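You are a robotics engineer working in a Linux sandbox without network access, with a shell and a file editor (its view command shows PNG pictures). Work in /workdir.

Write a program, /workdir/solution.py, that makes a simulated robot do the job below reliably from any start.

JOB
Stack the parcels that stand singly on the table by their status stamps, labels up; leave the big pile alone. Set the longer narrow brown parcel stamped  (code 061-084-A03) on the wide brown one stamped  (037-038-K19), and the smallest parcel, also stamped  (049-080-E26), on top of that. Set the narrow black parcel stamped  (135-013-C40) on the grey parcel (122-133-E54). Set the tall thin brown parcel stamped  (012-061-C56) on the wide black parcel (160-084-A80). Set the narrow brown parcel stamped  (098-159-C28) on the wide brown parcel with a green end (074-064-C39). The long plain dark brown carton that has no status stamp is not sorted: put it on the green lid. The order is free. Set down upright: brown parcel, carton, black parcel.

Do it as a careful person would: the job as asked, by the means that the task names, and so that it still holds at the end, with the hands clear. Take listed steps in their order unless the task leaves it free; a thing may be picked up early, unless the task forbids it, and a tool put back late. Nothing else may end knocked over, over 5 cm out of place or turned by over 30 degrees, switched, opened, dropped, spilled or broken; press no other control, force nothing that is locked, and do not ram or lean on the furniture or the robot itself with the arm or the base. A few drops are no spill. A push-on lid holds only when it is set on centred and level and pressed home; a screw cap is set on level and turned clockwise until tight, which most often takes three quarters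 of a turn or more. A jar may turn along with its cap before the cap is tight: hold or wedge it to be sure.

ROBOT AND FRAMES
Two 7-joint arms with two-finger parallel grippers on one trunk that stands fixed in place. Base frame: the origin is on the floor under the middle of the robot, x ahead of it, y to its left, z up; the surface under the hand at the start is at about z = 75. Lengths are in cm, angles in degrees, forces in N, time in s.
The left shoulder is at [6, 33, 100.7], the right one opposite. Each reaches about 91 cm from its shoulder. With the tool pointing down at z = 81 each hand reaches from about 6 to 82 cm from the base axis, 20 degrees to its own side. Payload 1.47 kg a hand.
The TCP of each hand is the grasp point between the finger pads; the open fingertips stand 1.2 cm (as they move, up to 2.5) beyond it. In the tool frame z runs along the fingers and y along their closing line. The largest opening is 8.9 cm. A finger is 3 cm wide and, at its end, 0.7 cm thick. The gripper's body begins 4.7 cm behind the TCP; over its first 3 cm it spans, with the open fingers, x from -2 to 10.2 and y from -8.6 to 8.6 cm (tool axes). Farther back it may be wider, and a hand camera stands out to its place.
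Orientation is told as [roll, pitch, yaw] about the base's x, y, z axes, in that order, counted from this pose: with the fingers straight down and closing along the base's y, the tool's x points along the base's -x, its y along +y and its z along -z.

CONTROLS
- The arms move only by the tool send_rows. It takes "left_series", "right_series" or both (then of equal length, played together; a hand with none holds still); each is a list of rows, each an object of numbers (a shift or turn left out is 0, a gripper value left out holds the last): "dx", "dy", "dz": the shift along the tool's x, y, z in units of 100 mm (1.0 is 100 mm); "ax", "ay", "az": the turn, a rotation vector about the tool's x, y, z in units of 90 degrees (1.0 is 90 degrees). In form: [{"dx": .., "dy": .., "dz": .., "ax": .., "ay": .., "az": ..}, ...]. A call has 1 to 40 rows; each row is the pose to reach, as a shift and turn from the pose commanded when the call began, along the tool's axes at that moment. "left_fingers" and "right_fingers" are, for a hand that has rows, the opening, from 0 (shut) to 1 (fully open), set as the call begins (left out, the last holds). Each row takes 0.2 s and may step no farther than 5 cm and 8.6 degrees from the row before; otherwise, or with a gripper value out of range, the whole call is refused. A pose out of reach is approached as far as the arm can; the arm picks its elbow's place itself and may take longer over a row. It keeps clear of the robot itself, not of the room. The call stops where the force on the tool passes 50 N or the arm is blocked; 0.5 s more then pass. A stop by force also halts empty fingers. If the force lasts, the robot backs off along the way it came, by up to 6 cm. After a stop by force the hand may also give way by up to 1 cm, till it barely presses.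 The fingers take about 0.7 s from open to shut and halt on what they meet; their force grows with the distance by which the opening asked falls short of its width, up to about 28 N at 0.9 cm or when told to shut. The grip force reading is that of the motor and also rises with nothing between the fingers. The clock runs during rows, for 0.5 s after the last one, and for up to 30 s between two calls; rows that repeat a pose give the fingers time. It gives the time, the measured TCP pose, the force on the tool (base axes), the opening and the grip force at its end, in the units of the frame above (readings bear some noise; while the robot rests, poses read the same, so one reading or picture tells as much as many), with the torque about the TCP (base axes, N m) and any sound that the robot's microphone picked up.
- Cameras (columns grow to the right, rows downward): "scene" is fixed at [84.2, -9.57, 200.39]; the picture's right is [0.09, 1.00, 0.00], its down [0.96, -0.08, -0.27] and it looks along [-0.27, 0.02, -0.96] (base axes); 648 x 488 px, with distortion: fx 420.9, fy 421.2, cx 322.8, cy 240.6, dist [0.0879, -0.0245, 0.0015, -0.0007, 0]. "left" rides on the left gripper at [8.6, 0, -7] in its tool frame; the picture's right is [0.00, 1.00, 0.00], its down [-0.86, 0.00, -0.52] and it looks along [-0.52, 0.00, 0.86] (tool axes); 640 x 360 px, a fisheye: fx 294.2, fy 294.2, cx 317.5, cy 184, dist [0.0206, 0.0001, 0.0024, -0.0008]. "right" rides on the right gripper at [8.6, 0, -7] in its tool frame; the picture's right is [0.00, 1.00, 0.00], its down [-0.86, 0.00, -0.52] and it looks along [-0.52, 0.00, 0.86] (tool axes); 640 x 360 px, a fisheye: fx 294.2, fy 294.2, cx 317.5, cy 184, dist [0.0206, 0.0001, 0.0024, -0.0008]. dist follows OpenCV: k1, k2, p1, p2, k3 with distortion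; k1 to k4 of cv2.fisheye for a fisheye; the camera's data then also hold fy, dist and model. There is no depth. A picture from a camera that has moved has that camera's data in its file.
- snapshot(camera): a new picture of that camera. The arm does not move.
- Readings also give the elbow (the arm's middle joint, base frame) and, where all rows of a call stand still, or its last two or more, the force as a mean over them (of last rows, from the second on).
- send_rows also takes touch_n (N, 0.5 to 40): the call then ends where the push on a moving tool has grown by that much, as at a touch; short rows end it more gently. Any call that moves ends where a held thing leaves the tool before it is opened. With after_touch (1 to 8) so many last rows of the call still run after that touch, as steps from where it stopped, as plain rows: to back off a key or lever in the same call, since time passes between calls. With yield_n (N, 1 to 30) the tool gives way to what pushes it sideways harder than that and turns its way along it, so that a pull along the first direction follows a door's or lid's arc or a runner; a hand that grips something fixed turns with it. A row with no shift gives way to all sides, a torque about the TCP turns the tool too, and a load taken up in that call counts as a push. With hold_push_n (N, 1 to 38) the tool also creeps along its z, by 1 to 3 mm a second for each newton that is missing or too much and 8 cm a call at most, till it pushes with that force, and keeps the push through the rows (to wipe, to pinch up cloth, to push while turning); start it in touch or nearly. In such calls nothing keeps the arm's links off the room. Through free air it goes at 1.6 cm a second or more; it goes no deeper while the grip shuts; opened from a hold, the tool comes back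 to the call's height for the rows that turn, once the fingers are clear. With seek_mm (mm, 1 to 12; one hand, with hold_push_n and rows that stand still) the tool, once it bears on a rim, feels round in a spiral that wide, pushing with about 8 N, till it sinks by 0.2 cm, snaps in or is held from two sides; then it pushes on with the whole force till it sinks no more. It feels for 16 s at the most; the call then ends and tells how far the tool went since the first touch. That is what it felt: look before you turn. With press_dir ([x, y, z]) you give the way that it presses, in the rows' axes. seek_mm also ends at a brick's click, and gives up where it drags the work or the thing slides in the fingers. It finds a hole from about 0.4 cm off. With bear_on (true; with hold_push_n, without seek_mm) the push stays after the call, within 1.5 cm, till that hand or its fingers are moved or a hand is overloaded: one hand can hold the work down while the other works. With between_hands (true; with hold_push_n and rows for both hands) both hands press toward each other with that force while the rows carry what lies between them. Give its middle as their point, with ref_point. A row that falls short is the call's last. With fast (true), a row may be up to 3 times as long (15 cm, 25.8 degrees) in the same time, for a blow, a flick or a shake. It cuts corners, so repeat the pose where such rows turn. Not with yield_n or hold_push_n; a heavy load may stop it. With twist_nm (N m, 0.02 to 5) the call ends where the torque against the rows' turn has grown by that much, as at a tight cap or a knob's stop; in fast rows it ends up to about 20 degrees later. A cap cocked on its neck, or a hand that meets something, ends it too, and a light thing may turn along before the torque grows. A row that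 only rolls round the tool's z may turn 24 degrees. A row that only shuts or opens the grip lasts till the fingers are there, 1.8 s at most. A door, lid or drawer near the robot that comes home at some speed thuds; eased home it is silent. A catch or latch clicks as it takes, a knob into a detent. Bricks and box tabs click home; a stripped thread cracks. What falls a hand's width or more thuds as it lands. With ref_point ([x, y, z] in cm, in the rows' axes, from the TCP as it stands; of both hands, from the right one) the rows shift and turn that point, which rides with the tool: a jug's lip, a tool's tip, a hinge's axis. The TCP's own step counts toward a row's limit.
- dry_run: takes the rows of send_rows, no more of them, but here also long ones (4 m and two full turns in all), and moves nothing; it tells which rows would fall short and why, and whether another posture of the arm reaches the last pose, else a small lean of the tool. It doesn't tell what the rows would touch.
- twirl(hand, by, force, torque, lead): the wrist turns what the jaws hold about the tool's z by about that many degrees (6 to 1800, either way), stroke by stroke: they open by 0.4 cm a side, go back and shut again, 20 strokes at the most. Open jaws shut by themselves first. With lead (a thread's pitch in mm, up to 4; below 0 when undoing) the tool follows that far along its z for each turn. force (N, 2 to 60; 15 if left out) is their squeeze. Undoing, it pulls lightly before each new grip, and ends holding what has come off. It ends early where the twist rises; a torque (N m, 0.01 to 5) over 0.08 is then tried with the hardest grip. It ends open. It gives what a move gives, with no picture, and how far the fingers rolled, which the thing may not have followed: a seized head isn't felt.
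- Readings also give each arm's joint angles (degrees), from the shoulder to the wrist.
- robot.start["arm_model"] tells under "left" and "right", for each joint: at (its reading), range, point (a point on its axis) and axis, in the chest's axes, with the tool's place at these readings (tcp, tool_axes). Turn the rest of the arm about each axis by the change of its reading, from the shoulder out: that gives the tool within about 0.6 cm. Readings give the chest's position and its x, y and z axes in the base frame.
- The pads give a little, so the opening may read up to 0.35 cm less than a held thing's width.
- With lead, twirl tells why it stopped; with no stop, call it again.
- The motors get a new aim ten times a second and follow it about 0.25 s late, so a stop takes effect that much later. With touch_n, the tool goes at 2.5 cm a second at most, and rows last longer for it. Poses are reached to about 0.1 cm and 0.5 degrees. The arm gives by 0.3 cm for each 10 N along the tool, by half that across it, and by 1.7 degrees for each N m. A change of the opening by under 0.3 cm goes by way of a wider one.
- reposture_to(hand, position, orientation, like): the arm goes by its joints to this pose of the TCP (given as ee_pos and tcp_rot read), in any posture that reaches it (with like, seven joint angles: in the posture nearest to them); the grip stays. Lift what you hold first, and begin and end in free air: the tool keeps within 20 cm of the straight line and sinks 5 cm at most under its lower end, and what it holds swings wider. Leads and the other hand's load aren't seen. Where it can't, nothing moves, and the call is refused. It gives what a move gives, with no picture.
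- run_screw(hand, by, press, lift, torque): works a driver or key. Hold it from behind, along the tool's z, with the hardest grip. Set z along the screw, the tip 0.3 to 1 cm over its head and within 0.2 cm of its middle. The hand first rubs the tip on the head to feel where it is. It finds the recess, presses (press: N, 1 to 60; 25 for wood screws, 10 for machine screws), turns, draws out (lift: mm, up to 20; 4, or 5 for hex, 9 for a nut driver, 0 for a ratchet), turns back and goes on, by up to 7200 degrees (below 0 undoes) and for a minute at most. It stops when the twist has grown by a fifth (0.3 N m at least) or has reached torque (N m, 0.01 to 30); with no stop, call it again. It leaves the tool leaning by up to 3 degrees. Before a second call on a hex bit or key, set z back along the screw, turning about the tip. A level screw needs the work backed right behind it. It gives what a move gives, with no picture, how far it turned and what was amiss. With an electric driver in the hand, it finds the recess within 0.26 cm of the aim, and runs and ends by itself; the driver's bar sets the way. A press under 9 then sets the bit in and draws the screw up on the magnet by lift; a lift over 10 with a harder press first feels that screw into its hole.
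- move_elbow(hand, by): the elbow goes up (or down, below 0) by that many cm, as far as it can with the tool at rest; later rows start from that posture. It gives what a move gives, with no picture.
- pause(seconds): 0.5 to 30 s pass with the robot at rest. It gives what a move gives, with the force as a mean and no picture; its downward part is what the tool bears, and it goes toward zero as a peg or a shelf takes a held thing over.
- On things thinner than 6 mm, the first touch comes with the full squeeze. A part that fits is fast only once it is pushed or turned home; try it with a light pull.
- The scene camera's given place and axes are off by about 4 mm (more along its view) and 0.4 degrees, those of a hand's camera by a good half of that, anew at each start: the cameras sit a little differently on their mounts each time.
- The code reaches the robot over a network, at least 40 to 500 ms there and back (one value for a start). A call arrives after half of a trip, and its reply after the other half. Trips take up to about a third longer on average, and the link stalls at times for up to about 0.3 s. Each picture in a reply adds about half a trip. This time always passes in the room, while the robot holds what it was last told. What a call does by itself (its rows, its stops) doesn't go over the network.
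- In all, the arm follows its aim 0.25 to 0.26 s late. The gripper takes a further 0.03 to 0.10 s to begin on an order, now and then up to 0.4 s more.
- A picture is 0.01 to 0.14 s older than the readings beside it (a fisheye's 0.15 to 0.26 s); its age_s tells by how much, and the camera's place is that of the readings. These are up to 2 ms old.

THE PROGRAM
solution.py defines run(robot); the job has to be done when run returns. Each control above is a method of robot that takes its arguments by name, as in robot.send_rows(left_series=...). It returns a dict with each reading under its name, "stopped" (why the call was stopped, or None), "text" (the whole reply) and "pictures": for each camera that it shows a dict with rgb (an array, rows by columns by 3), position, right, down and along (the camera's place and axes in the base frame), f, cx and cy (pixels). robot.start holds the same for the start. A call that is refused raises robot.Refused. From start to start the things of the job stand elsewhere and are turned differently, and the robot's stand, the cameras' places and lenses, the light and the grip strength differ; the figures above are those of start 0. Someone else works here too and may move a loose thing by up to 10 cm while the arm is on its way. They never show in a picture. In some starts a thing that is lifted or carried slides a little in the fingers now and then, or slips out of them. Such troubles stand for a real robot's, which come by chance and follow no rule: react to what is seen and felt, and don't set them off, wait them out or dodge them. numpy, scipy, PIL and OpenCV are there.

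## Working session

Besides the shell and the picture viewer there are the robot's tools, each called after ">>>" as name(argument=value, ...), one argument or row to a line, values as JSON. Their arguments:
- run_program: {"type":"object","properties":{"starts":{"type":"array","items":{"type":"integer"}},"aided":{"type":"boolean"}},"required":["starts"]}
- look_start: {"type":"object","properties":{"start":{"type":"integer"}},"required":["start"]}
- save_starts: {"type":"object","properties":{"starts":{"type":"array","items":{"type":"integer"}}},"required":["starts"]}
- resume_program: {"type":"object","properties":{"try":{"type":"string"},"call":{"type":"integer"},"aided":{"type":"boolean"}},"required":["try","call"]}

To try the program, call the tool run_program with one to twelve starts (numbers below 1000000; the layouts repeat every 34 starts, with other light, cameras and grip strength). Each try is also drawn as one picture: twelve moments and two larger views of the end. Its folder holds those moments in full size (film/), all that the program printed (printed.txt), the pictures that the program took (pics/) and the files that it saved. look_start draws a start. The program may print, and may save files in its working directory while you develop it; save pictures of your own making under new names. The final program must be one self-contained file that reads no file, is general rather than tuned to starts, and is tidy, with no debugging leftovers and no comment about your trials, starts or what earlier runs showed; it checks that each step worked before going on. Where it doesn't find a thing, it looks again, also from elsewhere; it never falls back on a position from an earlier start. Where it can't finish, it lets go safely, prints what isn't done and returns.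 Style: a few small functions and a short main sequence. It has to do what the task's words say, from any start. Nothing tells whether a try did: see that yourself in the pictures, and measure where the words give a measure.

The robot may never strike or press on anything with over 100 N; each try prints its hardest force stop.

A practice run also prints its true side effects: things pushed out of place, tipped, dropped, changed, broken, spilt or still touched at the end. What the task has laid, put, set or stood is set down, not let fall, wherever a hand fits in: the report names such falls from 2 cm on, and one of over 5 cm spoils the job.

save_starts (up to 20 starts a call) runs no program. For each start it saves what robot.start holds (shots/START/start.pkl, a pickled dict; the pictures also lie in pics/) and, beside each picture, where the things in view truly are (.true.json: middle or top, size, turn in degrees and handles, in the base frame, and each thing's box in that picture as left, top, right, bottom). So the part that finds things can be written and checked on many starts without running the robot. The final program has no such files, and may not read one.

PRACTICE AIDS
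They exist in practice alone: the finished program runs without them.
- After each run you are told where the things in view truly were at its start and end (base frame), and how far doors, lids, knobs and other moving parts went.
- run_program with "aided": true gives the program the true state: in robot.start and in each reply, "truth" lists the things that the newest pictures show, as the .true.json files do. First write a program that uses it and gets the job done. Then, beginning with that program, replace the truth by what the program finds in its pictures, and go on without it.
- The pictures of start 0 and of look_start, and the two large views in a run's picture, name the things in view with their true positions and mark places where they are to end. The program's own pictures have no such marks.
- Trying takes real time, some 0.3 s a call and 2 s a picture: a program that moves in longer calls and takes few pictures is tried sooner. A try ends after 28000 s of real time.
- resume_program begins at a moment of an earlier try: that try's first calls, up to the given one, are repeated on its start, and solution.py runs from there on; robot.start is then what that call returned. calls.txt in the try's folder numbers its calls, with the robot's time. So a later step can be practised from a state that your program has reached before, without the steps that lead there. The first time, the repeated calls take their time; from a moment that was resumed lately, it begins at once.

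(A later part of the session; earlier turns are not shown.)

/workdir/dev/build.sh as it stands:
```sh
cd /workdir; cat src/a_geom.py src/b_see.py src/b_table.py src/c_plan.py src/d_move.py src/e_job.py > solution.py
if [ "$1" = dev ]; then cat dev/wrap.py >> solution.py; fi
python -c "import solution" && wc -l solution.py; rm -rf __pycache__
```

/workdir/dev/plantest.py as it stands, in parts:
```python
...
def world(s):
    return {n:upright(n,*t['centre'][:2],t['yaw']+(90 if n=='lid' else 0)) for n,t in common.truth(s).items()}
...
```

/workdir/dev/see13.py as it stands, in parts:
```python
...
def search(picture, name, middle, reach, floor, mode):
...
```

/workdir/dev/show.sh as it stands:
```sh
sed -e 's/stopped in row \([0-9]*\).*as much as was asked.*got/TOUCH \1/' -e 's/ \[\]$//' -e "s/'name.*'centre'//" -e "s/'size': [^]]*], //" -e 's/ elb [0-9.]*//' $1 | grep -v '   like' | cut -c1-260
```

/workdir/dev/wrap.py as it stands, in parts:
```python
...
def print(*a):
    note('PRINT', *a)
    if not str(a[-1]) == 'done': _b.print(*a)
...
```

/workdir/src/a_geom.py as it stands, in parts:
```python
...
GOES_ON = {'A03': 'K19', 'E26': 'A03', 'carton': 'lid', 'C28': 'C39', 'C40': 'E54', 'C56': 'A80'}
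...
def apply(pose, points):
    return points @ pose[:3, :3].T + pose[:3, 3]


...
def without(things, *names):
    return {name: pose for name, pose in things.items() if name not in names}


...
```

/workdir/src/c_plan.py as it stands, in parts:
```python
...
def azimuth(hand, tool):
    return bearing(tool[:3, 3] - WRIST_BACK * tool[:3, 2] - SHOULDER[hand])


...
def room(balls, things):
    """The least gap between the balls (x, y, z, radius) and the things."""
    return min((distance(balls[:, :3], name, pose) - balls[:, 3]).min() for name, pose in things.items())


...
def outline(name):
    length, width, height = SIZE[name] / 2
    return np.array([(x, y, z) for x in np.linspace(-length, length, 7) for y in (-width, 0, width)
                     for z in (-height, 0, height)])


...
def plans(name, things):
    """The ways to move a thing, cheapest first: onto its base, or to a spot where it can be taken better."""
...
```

```bash
cd /workdir; md5sum solution.py; ls runs/019_start23/film; ls runs/019_start23/pics | grep png | tr '\n' ' '; echo; cut -c1-200 runs/019_start23/calls.txt | head -70
```

```text
edfb4fc0665f0c5e63c7832765028d89  solution.py
00_0s.png
01_33s.png
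02_51s.png
03_84s.png
04_103s.png
05_129s.png
06_158s.png
07_185s.png
08_220s.png
09_268s.png
10_309s.png
11_341s.png
000_left.png 000_right.png 000_scene.png 004_scene.png 005_scene.png 009_left.png 012_left.png 016_scene.png 021_scene.png 030_scene.png 034_left.png 036_left.png 040_scene.png 045_scene.png 054_scene.png 058_left.png 060_left.png 064_scene.png 068_scene.png 077_scene.png 080_right.png 083_right.png 086_scene.png 090_scene.png 099_scene.png 102_left.png 104_left.png 108_scene.png 112_scene.png 120_scene.png 123_right.png 125_right.png 129_scene.png 133_scene.png 141_scene.png 144_left.png 146_left.png 149_scene.png 153_scene.png 161_scene.png 
1 3.6 s reposture_to
2 7.3 s reposture_to
3 7.6 s snapshot
4 27.3 s snapshot
5 32.9 s reposture_to
6 36.0 s send_rows
7 36.3 s snapshot
8 38.1 s send_rows
9 38.3 s snapshot
10 41.9 s send_rows
11 43.8 s send_rows
12 44.1 s snapshot
13 45.9 s dry_run
14 48.6 s send_rows
15 51.4 s send_rows
16 51.7 s snapshot
17 55.2 s send_rows
18 61.5 s send_rows
19 63.2 s send_rows
20 65.0 s send_rows
21 68.0 s send_rows
22 70.7 s reposture_to
23 70.9 s snapshot
24 75.0 s reposture_to
25 77.3 s send_rows
26 77.6 s snapshot
27 79.4 s send_rows
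28 79.7 s snapshot
29 83.8 s send_rows
30 85.7 s send_rows
31 86.0 s snapshot
32 87.8 s dry_run
33 90.8 s send_rows
34 94.0 s send_rows
35 94.3 s snapshot
36 97.6 s send_rows
37 103.2 s send_rows
38 104.5 s send_rows
39 106.4 s send_rows
40 108.8 s send_rows
41 111.7 s reposture_to
42 111.9 s snapshot
43 118.7 s reposture_to
44 122.0 s send_rows
45 122.2 s snapshot
46 124.4 s send_rows
47 124.6 s snapshot
48 129.4 s send_rows
49 131.2 s send_rows
50 131.4 s snapshot
51 132.9 s dry_run
52 134.9 s send_rows
53 136.2 s send_rows
54 136.5 s snapshot
55 142.4 s send_rows
56 148.4 s send_rows
57 151.9 s send_rows
58 153.8 s send_rows
59 157.8 s send_rows
60 161.2 s reposture_to
61 161.4 s snapshot
62 166.2 s reposture_to
63 168.5 s send_rows
64 168.8 s snapshot
65 170.6 s send_rows
66 170.8 s snapshot
67 174.5 s send_rows
68 176.3 s send_rows
69 176.6 s snapshot
70 178.3 s dry_run
```

View /workdir/runs/019_start23/film.png

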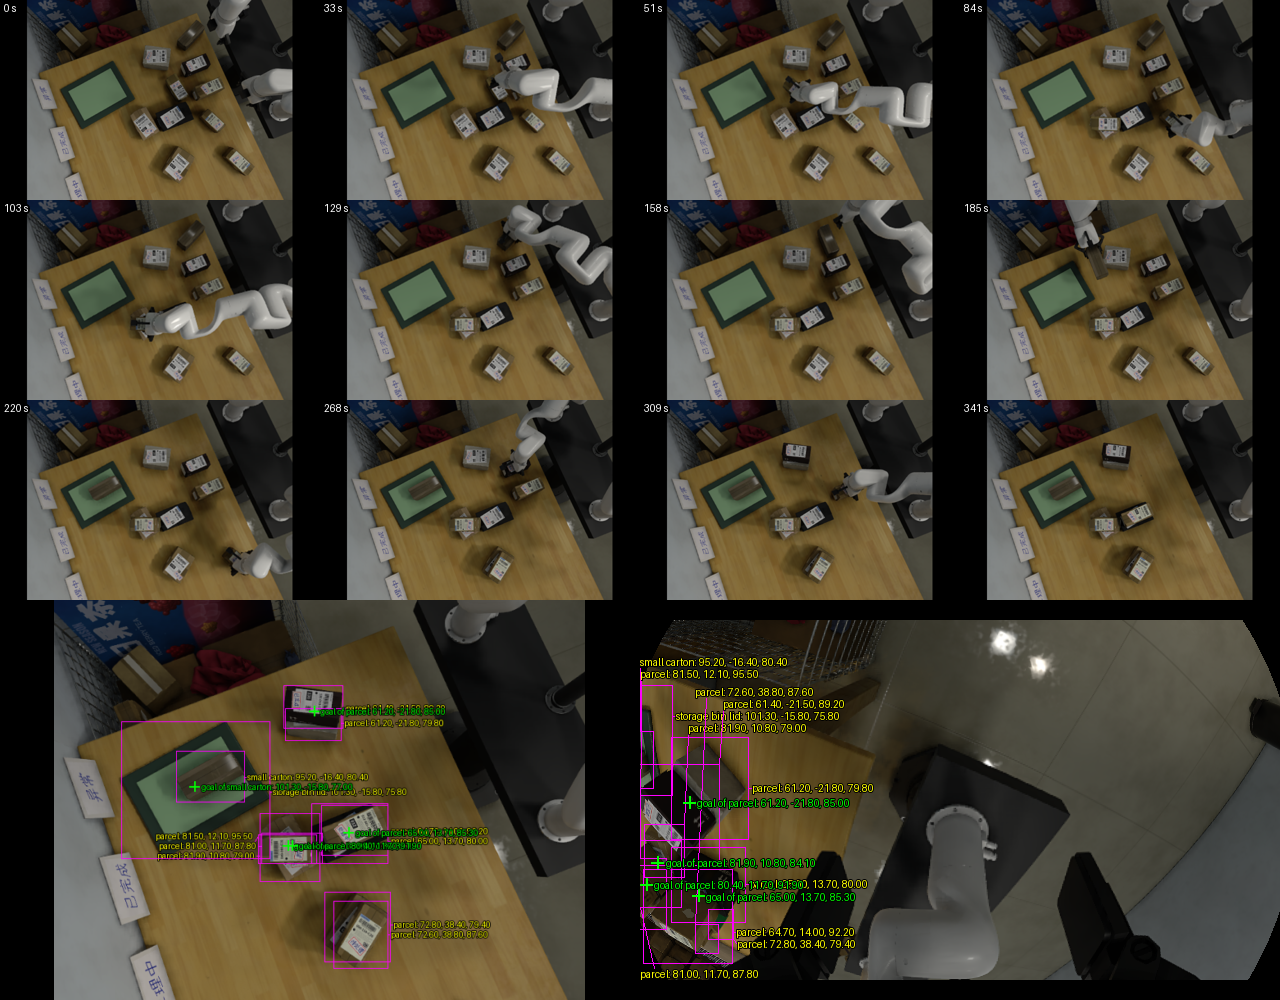

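```bash
cd /workdir; ls runs/019_start25/pics | grep png | tr '\n' ' '; echo; python - <<'E'
import sys; sys.path.insert(0,'dev')
import glob,cv2,numpy as np,os
fs=[f for f in sorted(glob.glob('runs/019_start25/pics/*.png')) if 54<int(os.path.basename(f)[:3])<135]
hand=[f for f in fs if 'scene' not in f][:12]
ims=[cv2.putText(cv2.resize(cv2.imread(f),(426,240)),os.path.basename(f),(5,20),0,.6,(0,255,255),2) for f in hand]
while len(ims)%3: ims.append(ims[0]*0)
cv2.imwrite('/tmp/v.png',np.vstack([np.hstack(ims[i:i+3]) for i in range(0,len(ims),3)]))
E
```

```text
000_left.png 000_right.png 000_scene.png 005_scene.png 006_scene.png 010_left.png 012_left.png 016_scene.png 021_scene.png 030_scene.png 034_left.png 036_left.png 040_scene.png 045_scene.png 054_scene.png 058_left.png 060_left.png 066_scene.png 070_left.png 072_left.png 076_scene.png 080_left.png 082_left.png 087_scene.png 091_left.png 093_left.png 097_scene.png 100_left.png 103_left.png 107_scene.png 110_right.png 112_right.png 116_scene.png 120_scene.png 128_scene.png 131_right.png 133_right.png 137_scene.png 141_scene.png 149_scene.png 152_left.png 154_left.png 157_scene.png 161_scene.png 169_scene.png 172_right.png 174_right.png 177_scene.png 181_scene.png 188_scene.png 191_left.png 193_left.png 196_scene.png 200_scene.png 207_scene.png 
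```

View /tmp/v.png

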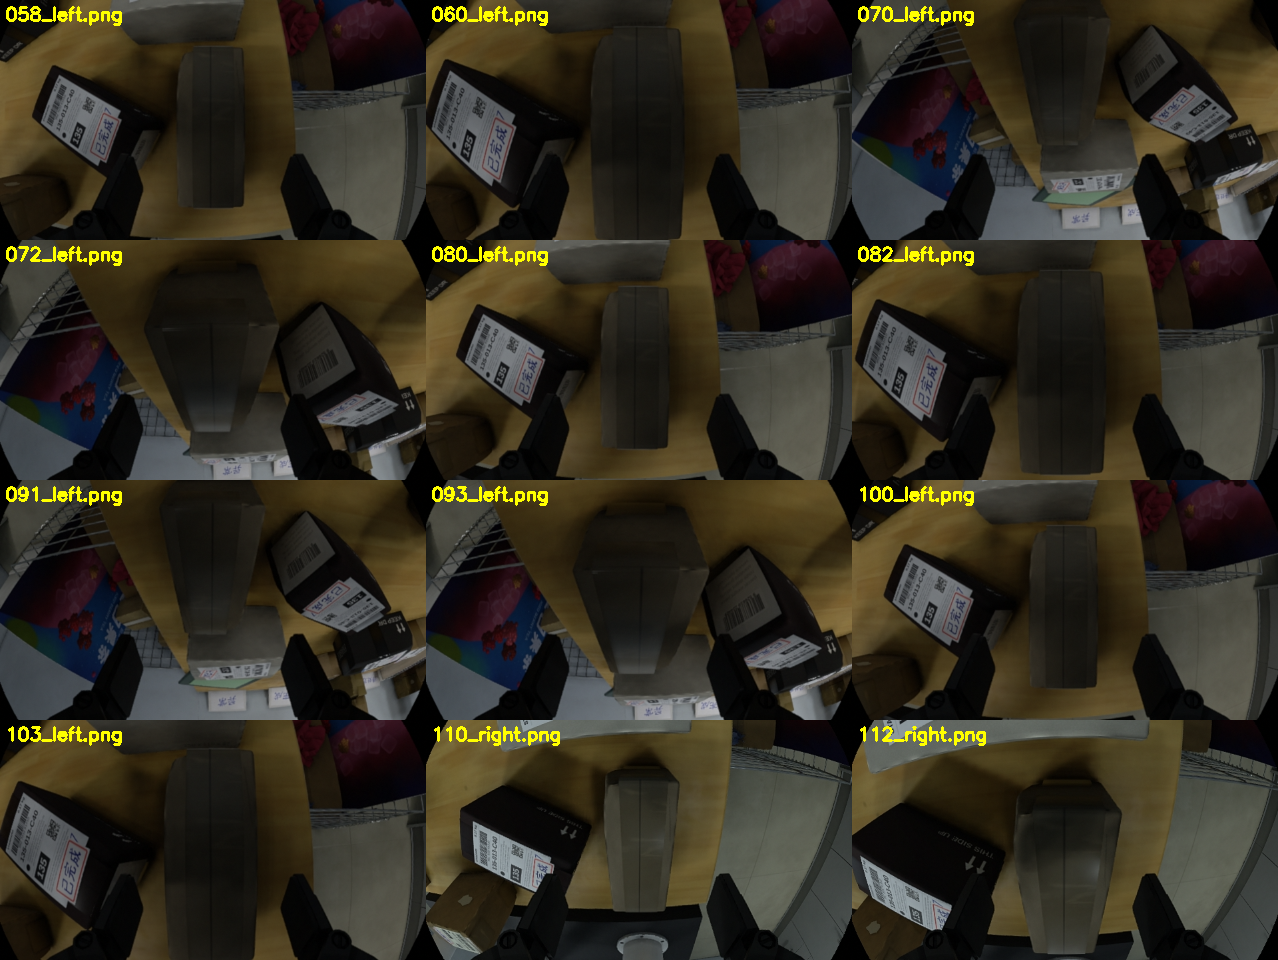

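View /workdir/runs/019_start25/film.png

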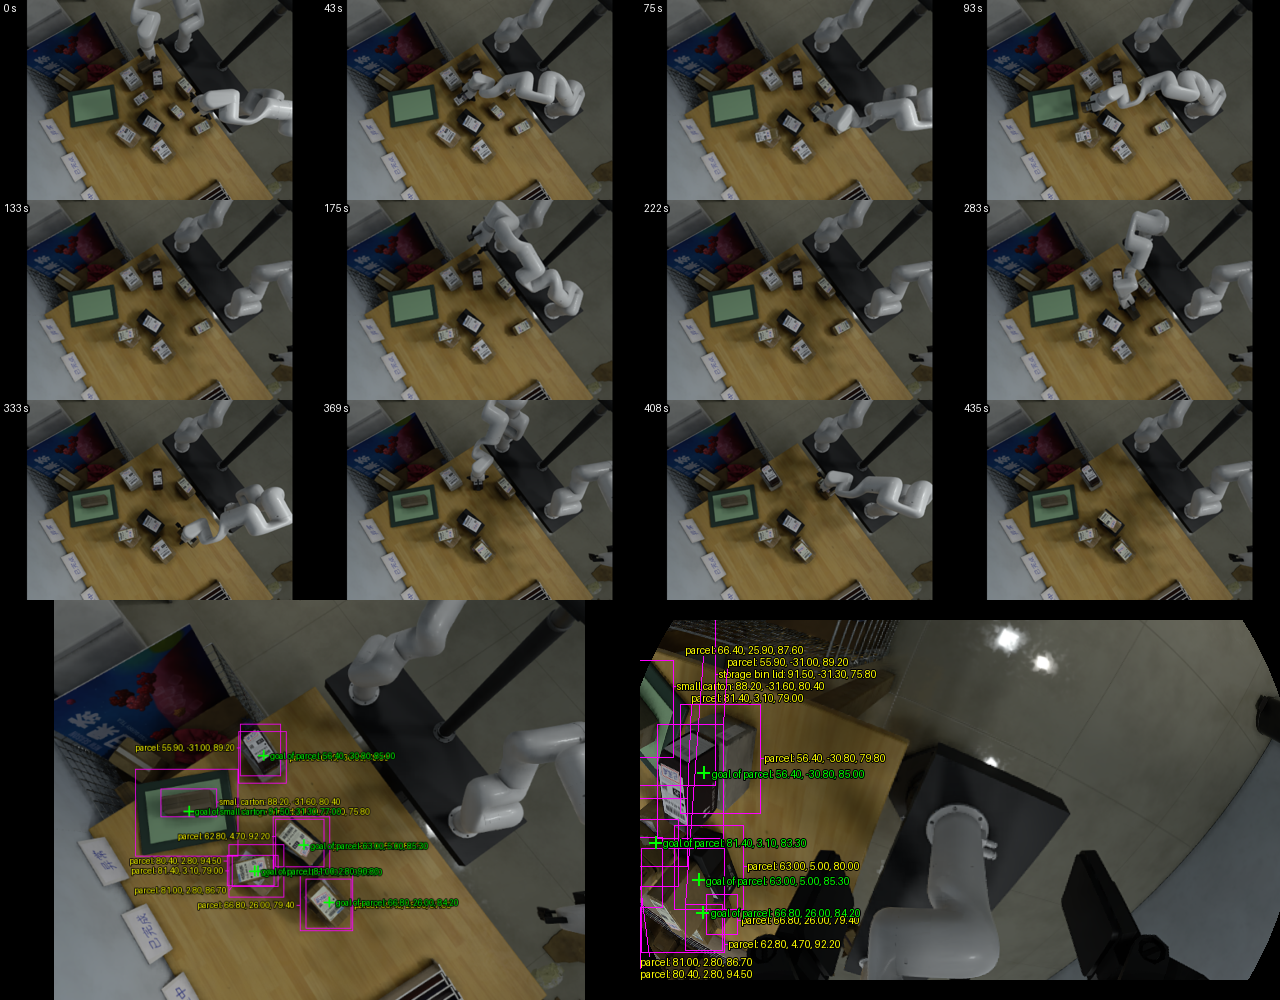

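```bash
cd /workdir; bash dev/build.sh dev
```

```text
992 solution.py
```

>>> run_program(
  starts=[25,26],
  aided=true,
)

```text
start 25: the program ran to its end; ended at 447 s after 187 calls; force stops 0; side effects: none; picture: runs/020_start25/film.png
truly, at the start (base frame, cm): parcel middle [57.0, -13.7, 78.7], turned 0.0 degrees; parcel middle [81.4, 3.1, 79.0], turned 104.0 degrees; parcel middle [42.4, 9.0, 79.0], turned 97.0 degrees; small carton middle [38.4, -33.8, 78.7], turned 177.0 degrees; storage bin lid middle [91.5, -31.3, 75.8], turned -114.0 degrees; parcel middle [40.1, -19.3, 79.5], turned -121.0 degrees; parcel middle [56.4, -30.8, 79.8], turned -92.0 degrees; parcel middle [27.7, -1.1, 82.2], turned 92.0 degrees; parcel middle [63.0, 5.0, 80.0], turned 104.0 degrees; parcel middle [33.9, 28.9, 78.7], turned -6.0 degrees; parcel middle [66.8, 26.0, 79.4], turned 99.0 degrees
truly, at the end (base frame, cm): parcel middle [81.1, 3.0, 86.7], turned -52.0 degrees; parcel middle [81.4, 3.1, 79.0], turned 104.0 degrees; parcel middle [80.7, 2.8, 94.5], turned 128.0 degrees; small carton middle [45.0, 4.8, 78.7], turned -90.0 degrees; storage bin lid middle [91.5, -31.3, 75.8], turned -114.0 degrees; parcel middle [55.9, -31.3, 89.2], turned -92.0 degrees; parcel middle [56.4, -30.8, 79.8], turned -92.0 degrees; parcel middle [62.7, 4.9, 92.2], turned 104.0 degrees; parcel middle [63.0, 5.0, 80.0], turned 104.0 degrees; parcel middle [66.3, 25.8, 87.6], turned -81.0 degrees; parcel middle [66.8, 26.0, 79.4], turned 99.0 degrees
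A03: it is not where it was
carton: the fingers met something
carton: the hand's camera does not show it
carton: the fingers met something
carton: the hand's camera does not show it
carton: the fingers met something
carton: the hand's camera does not show it
carton: the fingers met something
carton on lid: NOT DONE

start 26: the program ran to its end; ended at 491 s after 223 calls; force stops 0; side effects: none; picture: runs/020_start26/film.png
truly, at the start (base frame, cm): parcel middle [56.1, -14.6, 78.7], turned -159.0 degrees; parcel middle [88.0, 1.6, 79.0], turned -154.0 degrees; parcel middle [42.2, 17.0, 79.0], turned -120.0 degrees; small carton middle [28.6, -29.9, 78.7], turned -22.0 degrees; storage bin lid middle [80.9, -36.1, 75.8], turned 179.0 degrees; parcel middle [37.0, -17.1, 79.5], turned 0.0 degrees; parcel middle [54.9, -31.5, 79.8], turned -48.0 degrees; parcel middle [34.8, -0.7, 82.2], turned 151.0 degrees; parcel middle [64.7, 8.6, 80.0], turned -75.0 degrees; parcel middle [38.5, 35.3, 78.7], turned 100.0 degrees; parcel middle [62.2, 30.2, 79.4], turned 81.0 degrees
truly, at the end (base frame, cm): parcel middle [87.4, 1.4, 86.7], turned -155.0 degrees; parcel middle [88.0, 1.6, 79.0], turned -154.0 degrees; parcel middle [86.7, 0.9, 94.5], turned -155.0 degrees; small carton middle [80.0, -36.1, 80.4], turned 178.0 degrees; storage bin lid middle [80.9, -36.1, 75.8], turned 179.0 degrees; parcel middle [54.8, -31.4, 89.2], turned -48.0 degrees; parcel middle [54.9, -31.5, 79.8], turned -48.0 degrees; parcel middle [64.4, 8.5, 92.2], turned 105.0 degrees; parcel middle [64.7, 8.6, 80.0], turned -75.0 degrees; parcel middle [61.8, 29.8, 87.6], turned -98.0 degrees; parcel middle [62.2, 30.2, 79.4], turned 81.0 degrees
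A03: it is not where it was
carton: the way is out of reach
carton: the way is out of reach
carton: the way is out of reach
carton: the way is out of reach
carton: the way is out of reach
carton: the way is out of reach
```

>>> save_starts(
  starts=[20,21,22,23,24,25,26],
)

```text
shots/20: start.pkl, pics/000_scene.true.json, pics/000_right.true.json, pics/000_left.true.json
shots/21: start.pkl, pics/000_scene.true.json, pics/000_right.true.json, pics/000_left.true.json
shots/22: start.pkl, pics/000_scene.true.json, pics/000_right.true.json, pics/000_left.true.json
shots/23: start.pkl, pics/000_scene.true.json, pics/000_right.true.json, pics/000_left.true.json
shots/24: start.pkl, pics/000_scene.true.json, pics/000_right.true.json, pics/000_left.true.json
shots/25: start.pkl, pics/000_scene.true.json, pics/000_right.true.json, pics/000_left.true.json
shots/26: start.pkl, pics/000_scene.true.json, pics/000_right.true.json, pics/000_left.true.json
```

```bash
cd /workdir; for s in 25 26; do echo "=== $s"; bash dev/show.sh runs/020_start$s/log.txt | grep -v 'look scene' | grep -v 'swing.*17\.[0-9]*, -\?57' | sed -e 's/the commanded pose is now the measured one//' | cut -c1-420 | awk '/PLAN carton/{c++} /PLAN C28/{exit} c>=1' | head -$([ $s = 25 ] && echo 44 || echo 34); done; grep 'PLAN carton' runs/020_start2[56]/log.txt
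```

```text
=== 25
PLAN carton None left cost 11.8 lean 33 [3.  0.  1.5] from [ 37.9 -33.8  78.8] to [45.   0.  78.8]
swing t137 l [33.96, -29.57, 112.02] err 0.05 0.2 F [0.1, -0.1, -0.3] gap 8.86 q [89, 42, -29, 44, -11, 84, 66] 
follow t140 l [34.95, -33.67, 91.33] err 0.06 0.1 F [0.5, -0.1, 0.4] gap 8.86 q [73, 49, 4, 61, -39, 65, 87] 
  look left 0.4s carton:76/0.2
follow t143 l [35.7, -33.42, 86.0] err 0.23 0.3 F [0.4, 0.6, 0.6] gap 8.86 q [53, 58, 41, 63, -71, 72, 98] 
  look left 0.3s carton:57/0.1
follow t145 l [35.71, -33.41, 86.0] err 5.72 0.5 F [-0.3, 0.6, -0.5] gap 8.86 q [53, 58, 41, 63, -71, 72, 98] 
PRINT carton: the fingers met something
follow t148 l [34.87, -29.71, 111.97] err 0.08 0.1 F [-0.2, 0.3, -0.4] gap 8.86 q [60, 45, 41, 41, -61, 94, 77] 
PLAN carton None left cost 12.5 lean -22 [3. 0. 1.] from [ 38.  -33.8  78.8] to [45.  10.  78.8]
swing t159 l [33.05, -26.94, 112.0] err 0.04 0.0 F [0.5, -0.1, -0.1] gap 8.86 q [86, 39, -28, 44, -2, 90, -118] 
follow t161 l [34.96, -33.87, 90.69] err 0.22 0.1 F [0.4, -0.6, -0.3] gap 8.86 q [83, 55, -22, 52, -2, 67, -111] 
  look left 0.3s carton:36/1.6!ERR
follow t164 l [34.03, -33.43, 86.1] err 0.18 0.3 F [0.2, -0.4, 0.5] gap 8.86 q [78, 53, -9, 60, -16, 60, -103] 
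  look left 0.4s carton:--
PRINT carton: the hand's camera does not show it
follow t168 l [31.98, -27.09, 111.97] err 0.35 0.1 F [-0.8, -1.0, 0.1] gap 8.86 q [77, 36, -6, 46, -17, 90, -112] 
PLAN carton None left cost 11.9 lean 33 [3.  0.  1.5] from [ 38.  -33.8  78.8] to [45.   0.  78.8]
swing t179 l [34.1, -29.57, 111.99] err 0.07 0.3 F [0.0, -1.0, 0.3] gap 8.86 q [88, 42, -28, 44, -12, 84, 66] 
follow t182 l [34.9, -33.69, 91.2] err 0.17 0.2 F [-0.9, 0.3, 0.3] gap 8.86 q [74, 49, 3, 61, -37, 64, 87] 
  look left 0.4s carton:77/0.2
follow t186 l [35.6, -33.63, 86.4] err 0.31 0.3 F [-0.6, -0.3, -0.2] gap 8.86 q [55, 57, 37, 62, -67, 71, 97] 
  look left 0.3s carton:58/0.3
follow t188 l [35.63, -33.76, 85.6] err 5.30 0.3 F [0.2, -0.2, 0.2] gap 8.86 q [50, 62, 49, 61, -78, 76, 98] 
PRINT carton: the fingers met something
follow t191 l [34.81, -29.71, 111.99] err 0.19 0.1 F [-0.6, -0.4, 0.9] gap 8.86 q [59, 47, 48, 39, -67, 97, 78] 
PLAN carton None left cost 12.5 lean -22 [-3.  0.  1.] from [ 38.  -33.8  78.8] to [45.  10.  78.8]
swing t202 l [33.05, -27.12, 111.96] err 0.04 0.3 F [0.1, 0.3, 0.2] gap 8.86 q [85, 40, -26, 43, -3, 90, -118] 
follow t204 l [35.0, -33.67, 90.8] err 0.11 0.0 F [0.4, -0.2, -0.5] gap 8.86 q [84, 54, -23, 53, -2, 66, -112] 
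  look left 0.4s carton:37/1.5!ERR
follow t207 l [34.04, -33.66, 86.14] err 0.19 0.2 F [1.4, 0.1, 0.3] gap 8.86 q [78, 53, -9, 59, -15, 61, -104] 
  look left 0.4s carton:--
PRINT carton: the hand's camera does not show it
follow t211 l [32.09, -27.15, 112.06] err 0.23 0.1 F [0.7, 0.9, -0.8] gap 8.86 q [77, 37, -7, 45, -16, 90, -112] 
PLAN carton None left cost 11.9 lean 33 [3.  0.  1.5] from [ 38.  -33.8  78.8] to [45.   0.  78.8]
swing t222 l [34.08, -29.72, 112.01] err 0.02 0.1 F [-0.2, -0.2, -0.2] gap 8.86 q [89, 43, -29, 43, -10, 84, 65] 
follow t225 l [35.09, -33.6, 91.28] err 0.11 0.0 F [0.3, 0.2, 0.7] gap 8.86 q [75, 49, 0, 61, -35, 63, 86] 
  look left 0.4s carton:77/0.2
follow t228 l [35.49, -33.62, 86.94] err 0.85 0.1 F [-1.2, -0.4, 0.1] gap 8.86 q [51, 61, 48, 61, -76, 77, 98] 
  look left 0.4s carton:64/0.2
follow t230 l [35.48, -33.62, 86.96] err 6.66 0.1 F [0.4, -0.2, -0.4] gap 8.86 q [51, 61, 48, 61, -76, 77, 98] 
PRINT carton: the fingers met something
follow t233 l [34.28, -29.59, 111.98] err 0.21 0.1 F [-0.1, -0.4, -0.1] gap 8.86 q [58, 48, 52, 40, -70, 99, 80] 
PLAN carton None left cost 12.5 lean -22 [3. 0. 1.] from [ 38.  -33.8  78.8] to [45.  10.  78.8]
=== 26
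PLAN carton lid right cost 3.7 lean 24 [0. 0. 1.] from [ 29.  -29.8  78.8] to [ 80.5 -36.1  80.4]
swing t171 r [28.96, -29.85, 112.05] err 0.05 0.3 F [0.2, -0.6, -1.4] gap 8.84 q [25, -30, -19, 117, 3, 112, -147] 
follow t173 r [28.98, -29.81, 90.59] err 0.12 0.3 F [1.1, -0.7, -0.2] gap 8.84 q [24, -26, -24, 150, 0, 76, -154] 
  look right 0.3s carton:80/0.2
follow t175 r [28.52, -29.76, 86.23] err 0.14 0.4 F [-0.8, 0.6, -0.8] gap 8.84 q [24, -22, -25, 154, 1, 68, -155] 
  look right 0.3s carton:74/0.2
follow t179 r [28.5, -29.59, 79.69] err 0.14 0.3 F [0.3, -1.3, 0.3] gap 8.84 q [27, -10, -27, 158, 6, 53, -161] 
fingers t181 r [28.55, -29.61, 79.7] err 0.00 0.0 F [-0.2, -0.7, 4.1] gap 7.0 q [27, -11, -27, 158, 6, 53, -160] 
DRY right hand would fall short: row 21 (row 21: the arm is stretched; short by 2.6 cm and 239.0 degrees; another posture of the arm reaches the last pose)
PRINT carton: the way is out of reach
fingers t184 r [28.55, -29.6, 79.58] err 0.00 0.0 F [-0.2, 0.2, 0.1] gap 8.86 q [27, -10, -27, 158, 6, 53, -161] 
follow t188 r [28.62, -29.67, 112.11] err 0.15 0.1 F [0.7, 0.1, 1.1] gap 8.85 q [26, -31, -19, 117, 3, 112, -146] 
PLAN carton lid right cost 4.9 lean 12 [-1.5  0.   0.4] from [ 29.  -29.5  78.8] to [ 80.5 -36.1  80.4]
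swing t197 r [30.44, -30.09, 112.04] err 0.05 0.3 F [0.1, -0.2, 0.5] gap 8.91 q [26, -36, -16, 121, -2, 104, -145] 
follow t199 r [30.49, -30.18, 90.08] err 0.09 0.4 F [-0.1, 1.1, -0.1] gap 8.91 q [25, -34, -21, 156, -6, 67, -147] 
  look right 0.3s carton:80/0.4
follow t201 r [29.87, -30.01, 86.08] err 0.05 0.2 F [0.1, 0.9, -0.8] gap 8.91 q [25, -31, -23, 161, -6, 59, -147] 
  look right 0.3s carton:77/0.3
follow t206 r [29.95, -30.04, 79.14] err 0.05 0.4 F [-0.3, 0.0, 0.1] gap 8.91 q [28, -17, -27, 165, -4, 41, -151] 
fingers t207 r [29.96, -30.06, 79.21] err 0.00 0.0 F [-1.3, -0.5, 3.7] gap 7.01 q [27, -18, -26, 165, -4, 41, -151] 
DRY right hand would fall short: row 21 (row 21: the arm is stretched; short by 3.2 cm and 239.0 degrees; another posture of the arm reaches the last pose)
PRINT carton: the way is out of reach
fingers t210 r [29.95, -30.07, 79.13] err 0.00 0.0 F [0.2, 0.0, 0.1] gap 8.86 q [27, -17, -27, 165, -4, 41, -151] 
follow t214 r [29.88, -30.15, 111.98] err 0.11 0.1 F [0.8, 0.1, -0.4] gap 8.86 q [26, -37, -15, 122, -2, 104, -143] 
PLAN carton lid right cost 5.0 lean 24 [-1.5  0.   2.4] from [ 29.1 -29.5  78.8] to [ 80.5 -36.1  80.4]
swing t223 r [30.52, -30.05, 112.0] err 0.06 0.2 F [-0.1, -0.4, 0.5] gap 8.86 q [24, -27, -19, 115, 4, 111, -149] 
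follow t226 r [30.35, -30.06, 92.29] err 0.15 0.2 F [-0.7, -0.2, 0.0] gap 8.86 q [23, -24, -23, 145, 1, 79, -154] 
  look right 0.1s carton:81/0.2
follow t227 r [29.95, -30.06, 85.98] err 0.14 0.4 F [-0.2, 0.0, -0.5] gap 8.86 q [24, -18, -24, 152, 3, 67, -157] 
  look right 0.5s carton:78/0.4
follow t231 r [29.86, -29.83, 81.22] err 0.13 0.4 F [-0.1, 0.2, -0.4] gap 8.86 q [25, -11, -25, 155, 6, 57, -160] 
fingers t233 r [29.9, -29.82, 81.27] err 0.00 0.0 F [0.5, 0.6, 0.8] gap 6.82 q [25, -11, -25, 155, 6, 57, -160] 
DRY right hand would fall short: row 21 (row 21: the arm is stretched; short by 2.4 cm and 231.0 degrees; another posture of the arm reaches the last pose)
PRINT carton: the way is out of reach
runs/020_start25/log.txt:PLAN carton None left cost 11.8 lean 33 [3.  0.  1.5] from [ 37.9 -33.8  78.8] to [45.   0.  78.8]
runs/020_start25/log.txt:PLAN carton None left cost 12.5 lean -22 [3. 0. 1.] from [ 38.  -33.8  78.8] to [45.  10.  78.8]
runs/020_start25/log.txt:PLAN carton None left cost 11.9 lean 33 [3.  0.  1.5] from [ 38.  -33.8  78.8] to [45.   0.  78.8]
runs/020_start25/log.txt:PLAN carton None left cost 12.5 lean -22 [-3.  0.  1.] from [ 38.  -33.8  78.8] to [45.  10.  78.8]
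runs/020_start25/log.txt:PLAN carton None left cost 11.9 lean 33 [3.  0.  1.5] from [ 38.  -33.8  78.8] to [45.   0.  78.8]
runs/020_start25/log.txt:PLAN carton None left cost 12.5 lean -22 [3. 0. 1.] from [ 38.  -33.8  78.8] to [45.  10.  78.8]
runs/020_start25/log.txt:PLAN carton None left cost 11.9 lean 33 [3.  0.  1.5] from [ 38.  -33.8  78.8] to [45.   0.  78.8]
runs/020_start25/log.txt:PLAN carton None right cost 12.4 lean 0 [3.  0.  2.4] from [ 38.  -33.8  78.8] to [45.   5.  78.8]
runs/020_start26/log.txt:PLAN carton lid right cost 3.7 lean 24 [0. 0. 1.] from [ 29.  -29.8  78.8] to [ 80.5 -36.1  80.4]
runs/020_start26/log.txt:PLAN carton lid right cost 4.9 lean 12 [-1.5  0.   0.4] from [ 29.  -29.5  78.8] to [ 80.5 -36.1  80.4]
runs/020_start26/log.txt:PLAN carton lid right cost 5.0 lean 24 [-1.5  0.   2.4] from [ 29.1 -29.5  78.8] to [ 80.5 -36.1  80.4]
runs/020_start26/log.txt:PLAN carton lid right cost 5.4 lean 24 [1.5 0.  2.4] from [ 29.1 -29.2  78.8] to [ 80.5 -36.1  80.4]
runs/020_start26/log.txt:PLAN carton lid right cost 5.4 lean 40 [0. 0. 2.] from [ 29.  -29.2  78.8] to [ 80.5 -36.1  80.4]
runs/020_start26/log.txt:PLAN carton lid right cost 5.4 lean 24 [-3.  0.  1.] from [ 29.1 -29.1  78.8] to [ 80.5 -36.1  80.4]
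runs/020_start26/log.txt:PLAN carton lid right cost 6.0 lean 12 [0.  0.  2.4] from [ 29.1 -28.9  78.8] to [ 80.5 -36.1  80.4]
```

```bash
cd /workdir; export OMP_NUM_THREADS=1; python - <<'E'
import glob,re,collections,numpy as np
early=[];cross=[]
for d in sorted(glob.glob('runs/*/log.txt')):
    if d<'runs/010': continue
    L=open(d).read().split('\n'); plan=None
    for i,l in enumerate(L):
        if l.startswith('PLAN'): plan=l
        m=re.match(r'follow t\d+ (\w) \[(.*?)\] err (\S+) (\S+) F .* gap (\S+) q \[(.*?)\] ?(.*)',l)
        if not m: continue
        q=[int(v) for v in m.group(6).split(',')]; err=float(m.group(3)); gap=float(m.group(5)); pos=[float(v) for v in m.group(2).split(',')]
        if 'touch' in m.group(7) and gap<8.4: early.append((round(err-2.5,1),d[5:-8],plan.split()[1]))
        if pos[2]<100 and q[0]>=62 or abs(q[2])>38 and pos[2]<100: cross.append((q[0],q[2],m.group(1),pos,err,d[5:-8],re.search(r'lean \S+',plan).group(0)))
print(len(early),sorted(collections.Counter(e[0] for e in early).items()))
print([e for e in early if e[0]>.8])
last={}
for c in cross: last[(c[5],c[2],round(c[3][0]/4),round(c[3][1]/4))]=c
for c in sorted(last.values(),reverse=True)[:22]: print(c)
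print([c for c in last.values() if abs(c[1])>38])
E
python - <<'E'
import sys; sys.path.insert(0,'/workdir/dev')
from plantest import *
out=[]
for s in range(27):
    w=world(s)
    for n in GOES_ON:
      for k in range(3):
        P=plans(n,w); p=P[0]
        side={'left':1,'right':-1}[p.hand]
        a=max(-side*azimuth(p.hand,t@p.grip) for t in (w[n],p.goal))
        pts=apply(p.goal,outline(n)); gap=room(np.c_[pts,np.zeros(len(pts))],without(w,n,GOES_ON[n],*(['K19'] if n=='E26' else [])))
        if a>55 or gap<2.5: print(s,n,p.base,p.hand,'cost %.1f across %.0f seat gap %.1f'%(p.cost,a,gap))
        w[n]=p.goal
        if p.base: break
E
```

```text
0 []
[]
(160, -147, 'r', [89.86, -36.39, 83.25], 3.26, '018_start154', 'lean 40')
(160, -147, 'r', [89.76, -36.41, 82.63], 2.63, '014_start120', 'lean 40')
(159, -145, 'r', [89.69, -36.24, 82.74], 2.74, '010_start52', 'lean 40')
(121, -126, 'r', [70.56, -39.67, 95.89], 0.15, '010_start52', 'lean 40')
(120, -125, 'r', [70.61, -39.86, 96.07], 0.22, '014_start120', 'lean 40')
(120, -125, 'r', [70.55, -39.67, 95.9], 0.12, '018_start154', 'lean 40')
(100, -47, 'r', [40.52, 20.33, 91.79], 1.49, '012_start103', 'lean 24')
(100, -48, 'r', [41.35, 20.19, 90.86], 0.16, '014_start103', 'lean 24')
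(100, -49, 'r', [41.49, 20.48, 92.12], 0.18, '011_start69', 'lean 24')
(98, -47, 'r', [41.69, 20.2, 91.02], 0.08, '014_start137', 'lean 24')
(93, -33, 'r', [42.29, 14.67, 93.26], 0.06, '020_start26', 'lean 46')
(93, -33, 'r', [41.94, 14.42, 92.22], 0.09, '020_start26', 'lean 46')
(92, -21, 'l', [25.96, -21.76, 91.56], 0.16, '014_start136', 'lean 12')
(90, -19, 'l', [26.11, -22.12, 87.62], 0.13, '014_start136', 'lean 12')
(90, -19, 'l', [25.87, -22.07, 87.55], 0.2, '014_start136', 'lean 12')
(90, -26, 'r', [31.84, 15.54, 97.03], 0.09, '012_start72', 'lean 33')
(89, -23, 'r', [36.57, 14.07, 92.87], 0.27, '016_start139', 'lean 46')
(89, -23, 'l', [34.2, -18.99, 92.97], 0.14, '016_start145', 'lean 24')
(88, -22, 'l', [33.72, -18.93, 97.56], 0.32, '016_start145', 'lean 24')
(87, -21, 'r', [36.36, 13.75, 81.82], 0.15, '016_start139', 'lean 46')
(84, -20, 'r', [36.49, 13.44, 98.7], 0.11, '011_start71', 'lean 33')
(81, -48, 'l', [57.18, -16.2, 86.63], 0.19, '016_start217', 'lean 46')
[(-7, 47, 'l', [85.51, 15.03, 96.35], 2.55, '010_start48', 'lean 33'), (74, -42, 'l', [58.47, -3.23, 86.28], 0.1, '010_start49', 'lean 40'), (48, -41, 'r', [57.26, -18.56, 80.33], 0.2, '010_start51', 'lean 33'), (121, -126, 'r', [70.56, -39.67, 95.89], 0.15, '010_start52', 'lean 40'), (159, -145, 'r', [89.69, -36.24, 82.74], 2.74, '010_start52', 'lean 40'), (-144, 150, 'r', [73.52, -32.14, 88.48], 0.1, '011_start69', 'lean 46'), (-170, 135, 'r', [91.02, -45.45, 82.97], 2.57, '011_start69', 'lean 46'), (100, -49, 'r', [41.49, 20.48, 92.12], 0.18, '011_start69', 'lean 24'), (67, -42, 'r', [62.03, 16.42, 88.76], 2.66, '011_start69', 'lean 24'), (-21, 40, 'r', [89.31, -34.43, 87.88], 0.19, '011_start71', 'lean 40'), (-19, 42, 'r', [50.91, -18.15, 92.23], 0.19, '011_start72', 'lean 24'), (-16, 39, 'r', [50.81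, -17.53, 81.09], 0.13, '011_start72', 'lean 24'), (-10, 39, 'l', [87.86, 14.69, 89.25], 2.55, '011_start73', 'lean 46'), (40, -39, 'l', [73.9, 6.83, 97.24], 2.54, '011_start74', 'lean 24'), (55, -48, 'r', [67.1, -24.74, 98.39], 0.11, '011_start77', 'lean 40'), (35, -39, 'l', [66.74, 25.61, 97.67], 0.14, '011_start78', 'lean 33'), (50, -53, 'l', [79.99, 7.83, 96.32], 2.52, '011_start78', 'lean 33'), (-26, 39, 'r', [79.93, -32.78, 81.6], 2.7, '012_start102', 'lean 24'), (30, -40, 'r', [50.58, -44.92, 91.02], 2.62, '012_start102', 'lean -22'), (100, -47, 'r', [40.52, 20.33, 91.79], 1.49, '012_start103', 'lean 24'), (-19, 43, 'r', [50.82, -18.13, 92.31], 0.2, '012_start72', 'lean 24'), (-17, 39, 'r', [50.76, -17.62, 85.94], 0.17, '012_start72', 'lean 24'), (-25, 53, 'r', [49.0, -17.17, 81.16], 0.21, '012_start72', 'lean 33'), (2, 39, 'r', [87.37, -2.57, 90.21], 3.11, '012_start79', 'lean 52'), (-10, 46, 'l', [84.79, 16.09, 97.6], 3.8, '012_start82', 'lean 33'), (74, -41, 'l', [58.54, -3.26, 86.15], 0.12, '012_start83', 'lean 40'), (-12, 41, 'r', [87.26, -23.49, 87.71], 0.22, '012_start84', 'lean 33'), (-3, 42, 'r', [81.52, -1.56, 88.67], 2.87, '012_start86', 'lean 40'), (-4, 46, 'r', [82.59, -0.93, 96.65], 2.85, '012_start86', 'lean 46'), (-171, 176, 'r', [72.13, -31.92, 88.01], 0.1, '013_start103', 'lean 40'), (-176, 176, 'r', [77.26, -35.01, 88.05], 44.37, '013_start103', 'lean 40'), (44, -39, 'l', [76.46, 2.54, 95.81], 2.61, '013_start104', 'lean 24'), (-22, 39, 'r', [56.32, -15.38, 91.86], 0.12, '013_start105', 'lean 40'), (-21, 40, 'r', [89.64, -34.79, 87.92], 0.09, '013_start105', 'lean 40'), (38, -39, 'l', [79.37, 8.09, 95.83], 2.63, '013_start112', 'lean 24'), (-134, 137, 'r', [72.25, -31.95, 87.91], 0.11, '014_start103', 'lean 40'), (-170, 136, 'r', [89.92, -45.44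, 84.56], 4.56, '014_start103', 'lean 40'), (100, -48, 'r', [41.35, 20.19, 90.86], 0.16, '014_start103', 'lean 24'), (67, -41, 'r', [61.65, 16.48, 88.73], 2.63, '014_start103', 'lean 24'), (-36, 44, 'r', [69.14, -21.03, 88.8], 0.04, '014_start113', 'lean 52'), (20, 46, 'r', [42.23, 10.02, 91.89], 0.24, '014_start113', 'lean 52'), (24, 43, 'r', [41.58, 10.41, 87.55], 0.11, '014_start113', 'lean 52'), (-4, 46, 'r', [86.28, -3.64, 96.24], 2.44, '014_start113', 'lean 52'), (7, 66, 'r', [82.29, -12.81, 90.36], 21.64, '014_start115', 'lean 52'), (-30, 51, 'r', [63.84, -11.65, 81.68], 2.48, '014_start115', 'lean 52'), (-14, 61, 'r', [78.41, -16.0, 88.84], 0.17, '014_start115', 'lean 52'), (-6, 44, 'l', [85.39, 15.38, 96.43], 2.63, '014_start116', 'lean 33'), (-5, 44, 'l', [57.76, -4.78, 86.69], 0.04, '014_start117', 'lean 46'), (-12, 41, 'r', [87.11, -23.7, 87.94], 0.2, '014_start118', 'lean 33'), (120, -125, 'r', [70.61, -39.86, 96.07], 0.22, '014_start120', 'lean 40'), (160, -147, 'r', [89.76, -36.41, 82.63], 2.63, '014_start120', 'lean 40'), (-20, 40, 'r', [58.2, -26.34, 95.82], 0.25, '014_start136', 'lean 24'), (-27, 40, 'r', [79.5, -32.51, 81.52], 2.62, '014_start136', 'lean 24'), (-2, 39, 'r', [78.66, -3.26, 96.32], 2.52, '014_start137', 'lean 33'), (-123, 119, 'r', [72.62, -32.05, 88.08], 0.17, '014_start137', 'lean 40'), (-169, 121, 'r', [90.11, -45.98, 82.41], 2.42, '014_start137', 'lean 40'), (98, -47, 'r', [41.69, 20.2, 91.02], 0.08, '014_start137', 'lean 24'), (66, -41, 'r', [62.21, 16.25, 88.69], 2.59, '014_start137', 'lean 24'), (9, 46, 'r', [82.48, -13.31, 90.13], 16.22, '015_start115', 'lean 52'), (-28, 47, 'r', [63.72, -12.52, 80.84], 0.11, '015_start115', 'lean 52'), (-26, 45, 'r', [68.82, -12.39, 88.18], 0.15, '015_start115', 'lean 52'), (-22, 39, 'r', [56.61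, -15.49, 86.4], 0.22, '016_start139', 'lean 40'), (64, -42, 'r', [63.67, -8.55, 98.79], 0.14, '016_start139', 'lean 46'), (-21, 40, 'r', [89.83, -35.19, 87.94], 0.33, '016_start139', 'lean 40'), (-12, 41, 'l', [87.56, 14.92, 94.66], 0.08, '016_start141', 'lean 46'), (35, -41, 'l', [67.36, 24.19, 98.1], 0.01, '016_start146', 'lean 33'), (47, -49, 'l', [80.75, 7.68, 96.37], 2.57, '016_start146', 'lean 33'), (79, -43, 'l', [58.42, -15.42, 87.1], 0.12, '016_start217', 'lean 52'), (81, -48, 'l', [57.18, -16.2, 86.63], 0.19, '016_start217', 'lean 46'), (-139, 124, 'r', [64.68, -21.44, 95.77], 0.07, '016_start217', 'lean 12'), (-162, 142, 'r', [80.82, -32.93, 80.98], 2.68, '016_start217', 'lean 12'), (-12, 50, 'l', [84.73, 15.71, 96.34], 2.55, '017_start150', 'lean 33'), (-50, 60, 'r', [53.15, -34.97, 80.3], 0.06, '017_start150', 'lean 33'), (76, -42, 'l', [59.44, -1.9, 92.57], 0.25, '017_start151', 'lean 52'), (74, -39, 'l', [57.45, -4.41, 86.63], 0.12, '017_start151', 'lean 40'), (-12, 39, 'r', [87.04, -23.09, 82.06], 2.57, '017_start152', 'lean 33'), (76, -42, 'l', [59.31, -1.99, 92.6], 0.15, '018_start151', 'lean 52'), (75, -40, 'l', [59.24, -2.1, 86.15], 0.1, '018_start151', 'lean 52'), (74, -40, 'l', [57.49, -4.48, 86.69], 0.11, '018_start151', 'lean 40'), (30, 43, 'r', [28.52, 9.23, 87.14], 0.14, '018_start154', 'lean 46'), (0, 46, 'r', [83.57, 0.48, 97.57], 2.87, '018_start154', 'lean 46'), (120, -125, 'r', [70.55, -39.67, 95.9], 0.12, '018_start154', 'lean 40'), (160, -147, 'r', [89.86, -36.39, 83.25], 3.26, '018_start154', 'lean 40'), (51, 48, 'l', [35.47, -33.7, 86.15], 5.96, '020_start25', 'lean 33'), (17, -39, 'r', [80.38, -36.05, 82.91], 2.51, '020_start26', 'lean 12')]
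0 C28 C39 right cost 1.6 across 66 seat gap 16.8
0 C40 None left cost 5.7 across 75 seat gap 4.3
0 C56 A80 left cost 0.0 across 60 seat gap 11.6
1 A03 K19 right cost 3.9 across 18 seat gap 1.8
1 E26 A03 right cost 2.7 across 56 seat gap 6.1
1 C28 C39 right cost 1.6 across 64 seat gap 6.2
2 E26 A03 right cost 2.1 across 81 seat gap 8.3
2 C40 E54 left cost 0.8 across 66 seat gap 8.7
2 C56 A80 left cost 0.2 across 59 seat gap 4.9
3 E26 A03 right cost 4.0 across 72 seat gap 7.6
4 E26 A03 right cost 1.7 across 69 seat gap 15.7
5 A03 K19 left cost 3.9 across 60 seat gap 3.4
5 E26 None right cost 8.8 across 64 seat gap 4.4
5 E26 A03 left cost 3.9 across 64 seat gap 7.0
6 A03 K19 left cost 0.9 across 56 seat gap 10.3
6 C28 C39 right cost 1.7 across 61 seat gap 3.8
6 C56 A80 left cost 0.0 across 58 seat gap 4.6
7 A03 K19 left cost 4.5 across 37 seat gap 1.6
7 C56 A80 left cost 0.0 across 63 seat gap 4.2
8 A03 K19 left cost 6.2 across 56 seat gap 4.1
8 E26 A03 right cost 5.1 across 71 seat gap 6.7
10 C40 E54 left cost 0.9 across 66 seat gap 10.9
11 A03 K19 right cost 8.5 across 21 seat gap 0.5
11 E26 A03 right cost 4.9 across 71 seat gap 5.7
11 C56 A80 left cost 0.9 across 49 seat gap 2.4
13 A03 K19 left cost 7.8 across 58 seat gap 5.1
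13 E26 None right cost 10.0 across 55 seat gap 6.0
15 E26 None right cost 7.5 across 66 seat gap 5.0
17 A03 K19 right cost 3.7 across 21 seat gap 1.8
17 E26 A03 right cost 1.8 across 72 seat gap 6.1
18 E26 A03 right cost 4.0 across 79 seat gap 7.0
21 E26 None right cost 6.0 across 59 seat gap 8.2
21 E26 A03 right cost 2.9 across 68 seat gap 8.1
21 C56 A80 left cost 0.3 across 61 seat gap 5.7
22 C56 A80 left cost 0.1 across 56 seat gap 4.7
23 A03 K19 left cost 3.8 across 23 seat gap -0.5
23 carton None left cost 16.9 across 63 seat gap 3.5
23 C56 A80 left cost 0.0 across 36 seat gap 1.8
24 A03 K19 left cost 4.2 across 26 seat gap 1.5
24 C40 E54 right cost 1.3 across 58 seat gap 9.1
25 carton None left cost 12.3 across 76 seat gap 2.6
25 C56 A80 left cost 0.1 across 58 seat gap 4.5
26 E26 A03 right cost 5.5 across 69 seat gap 9.2
```

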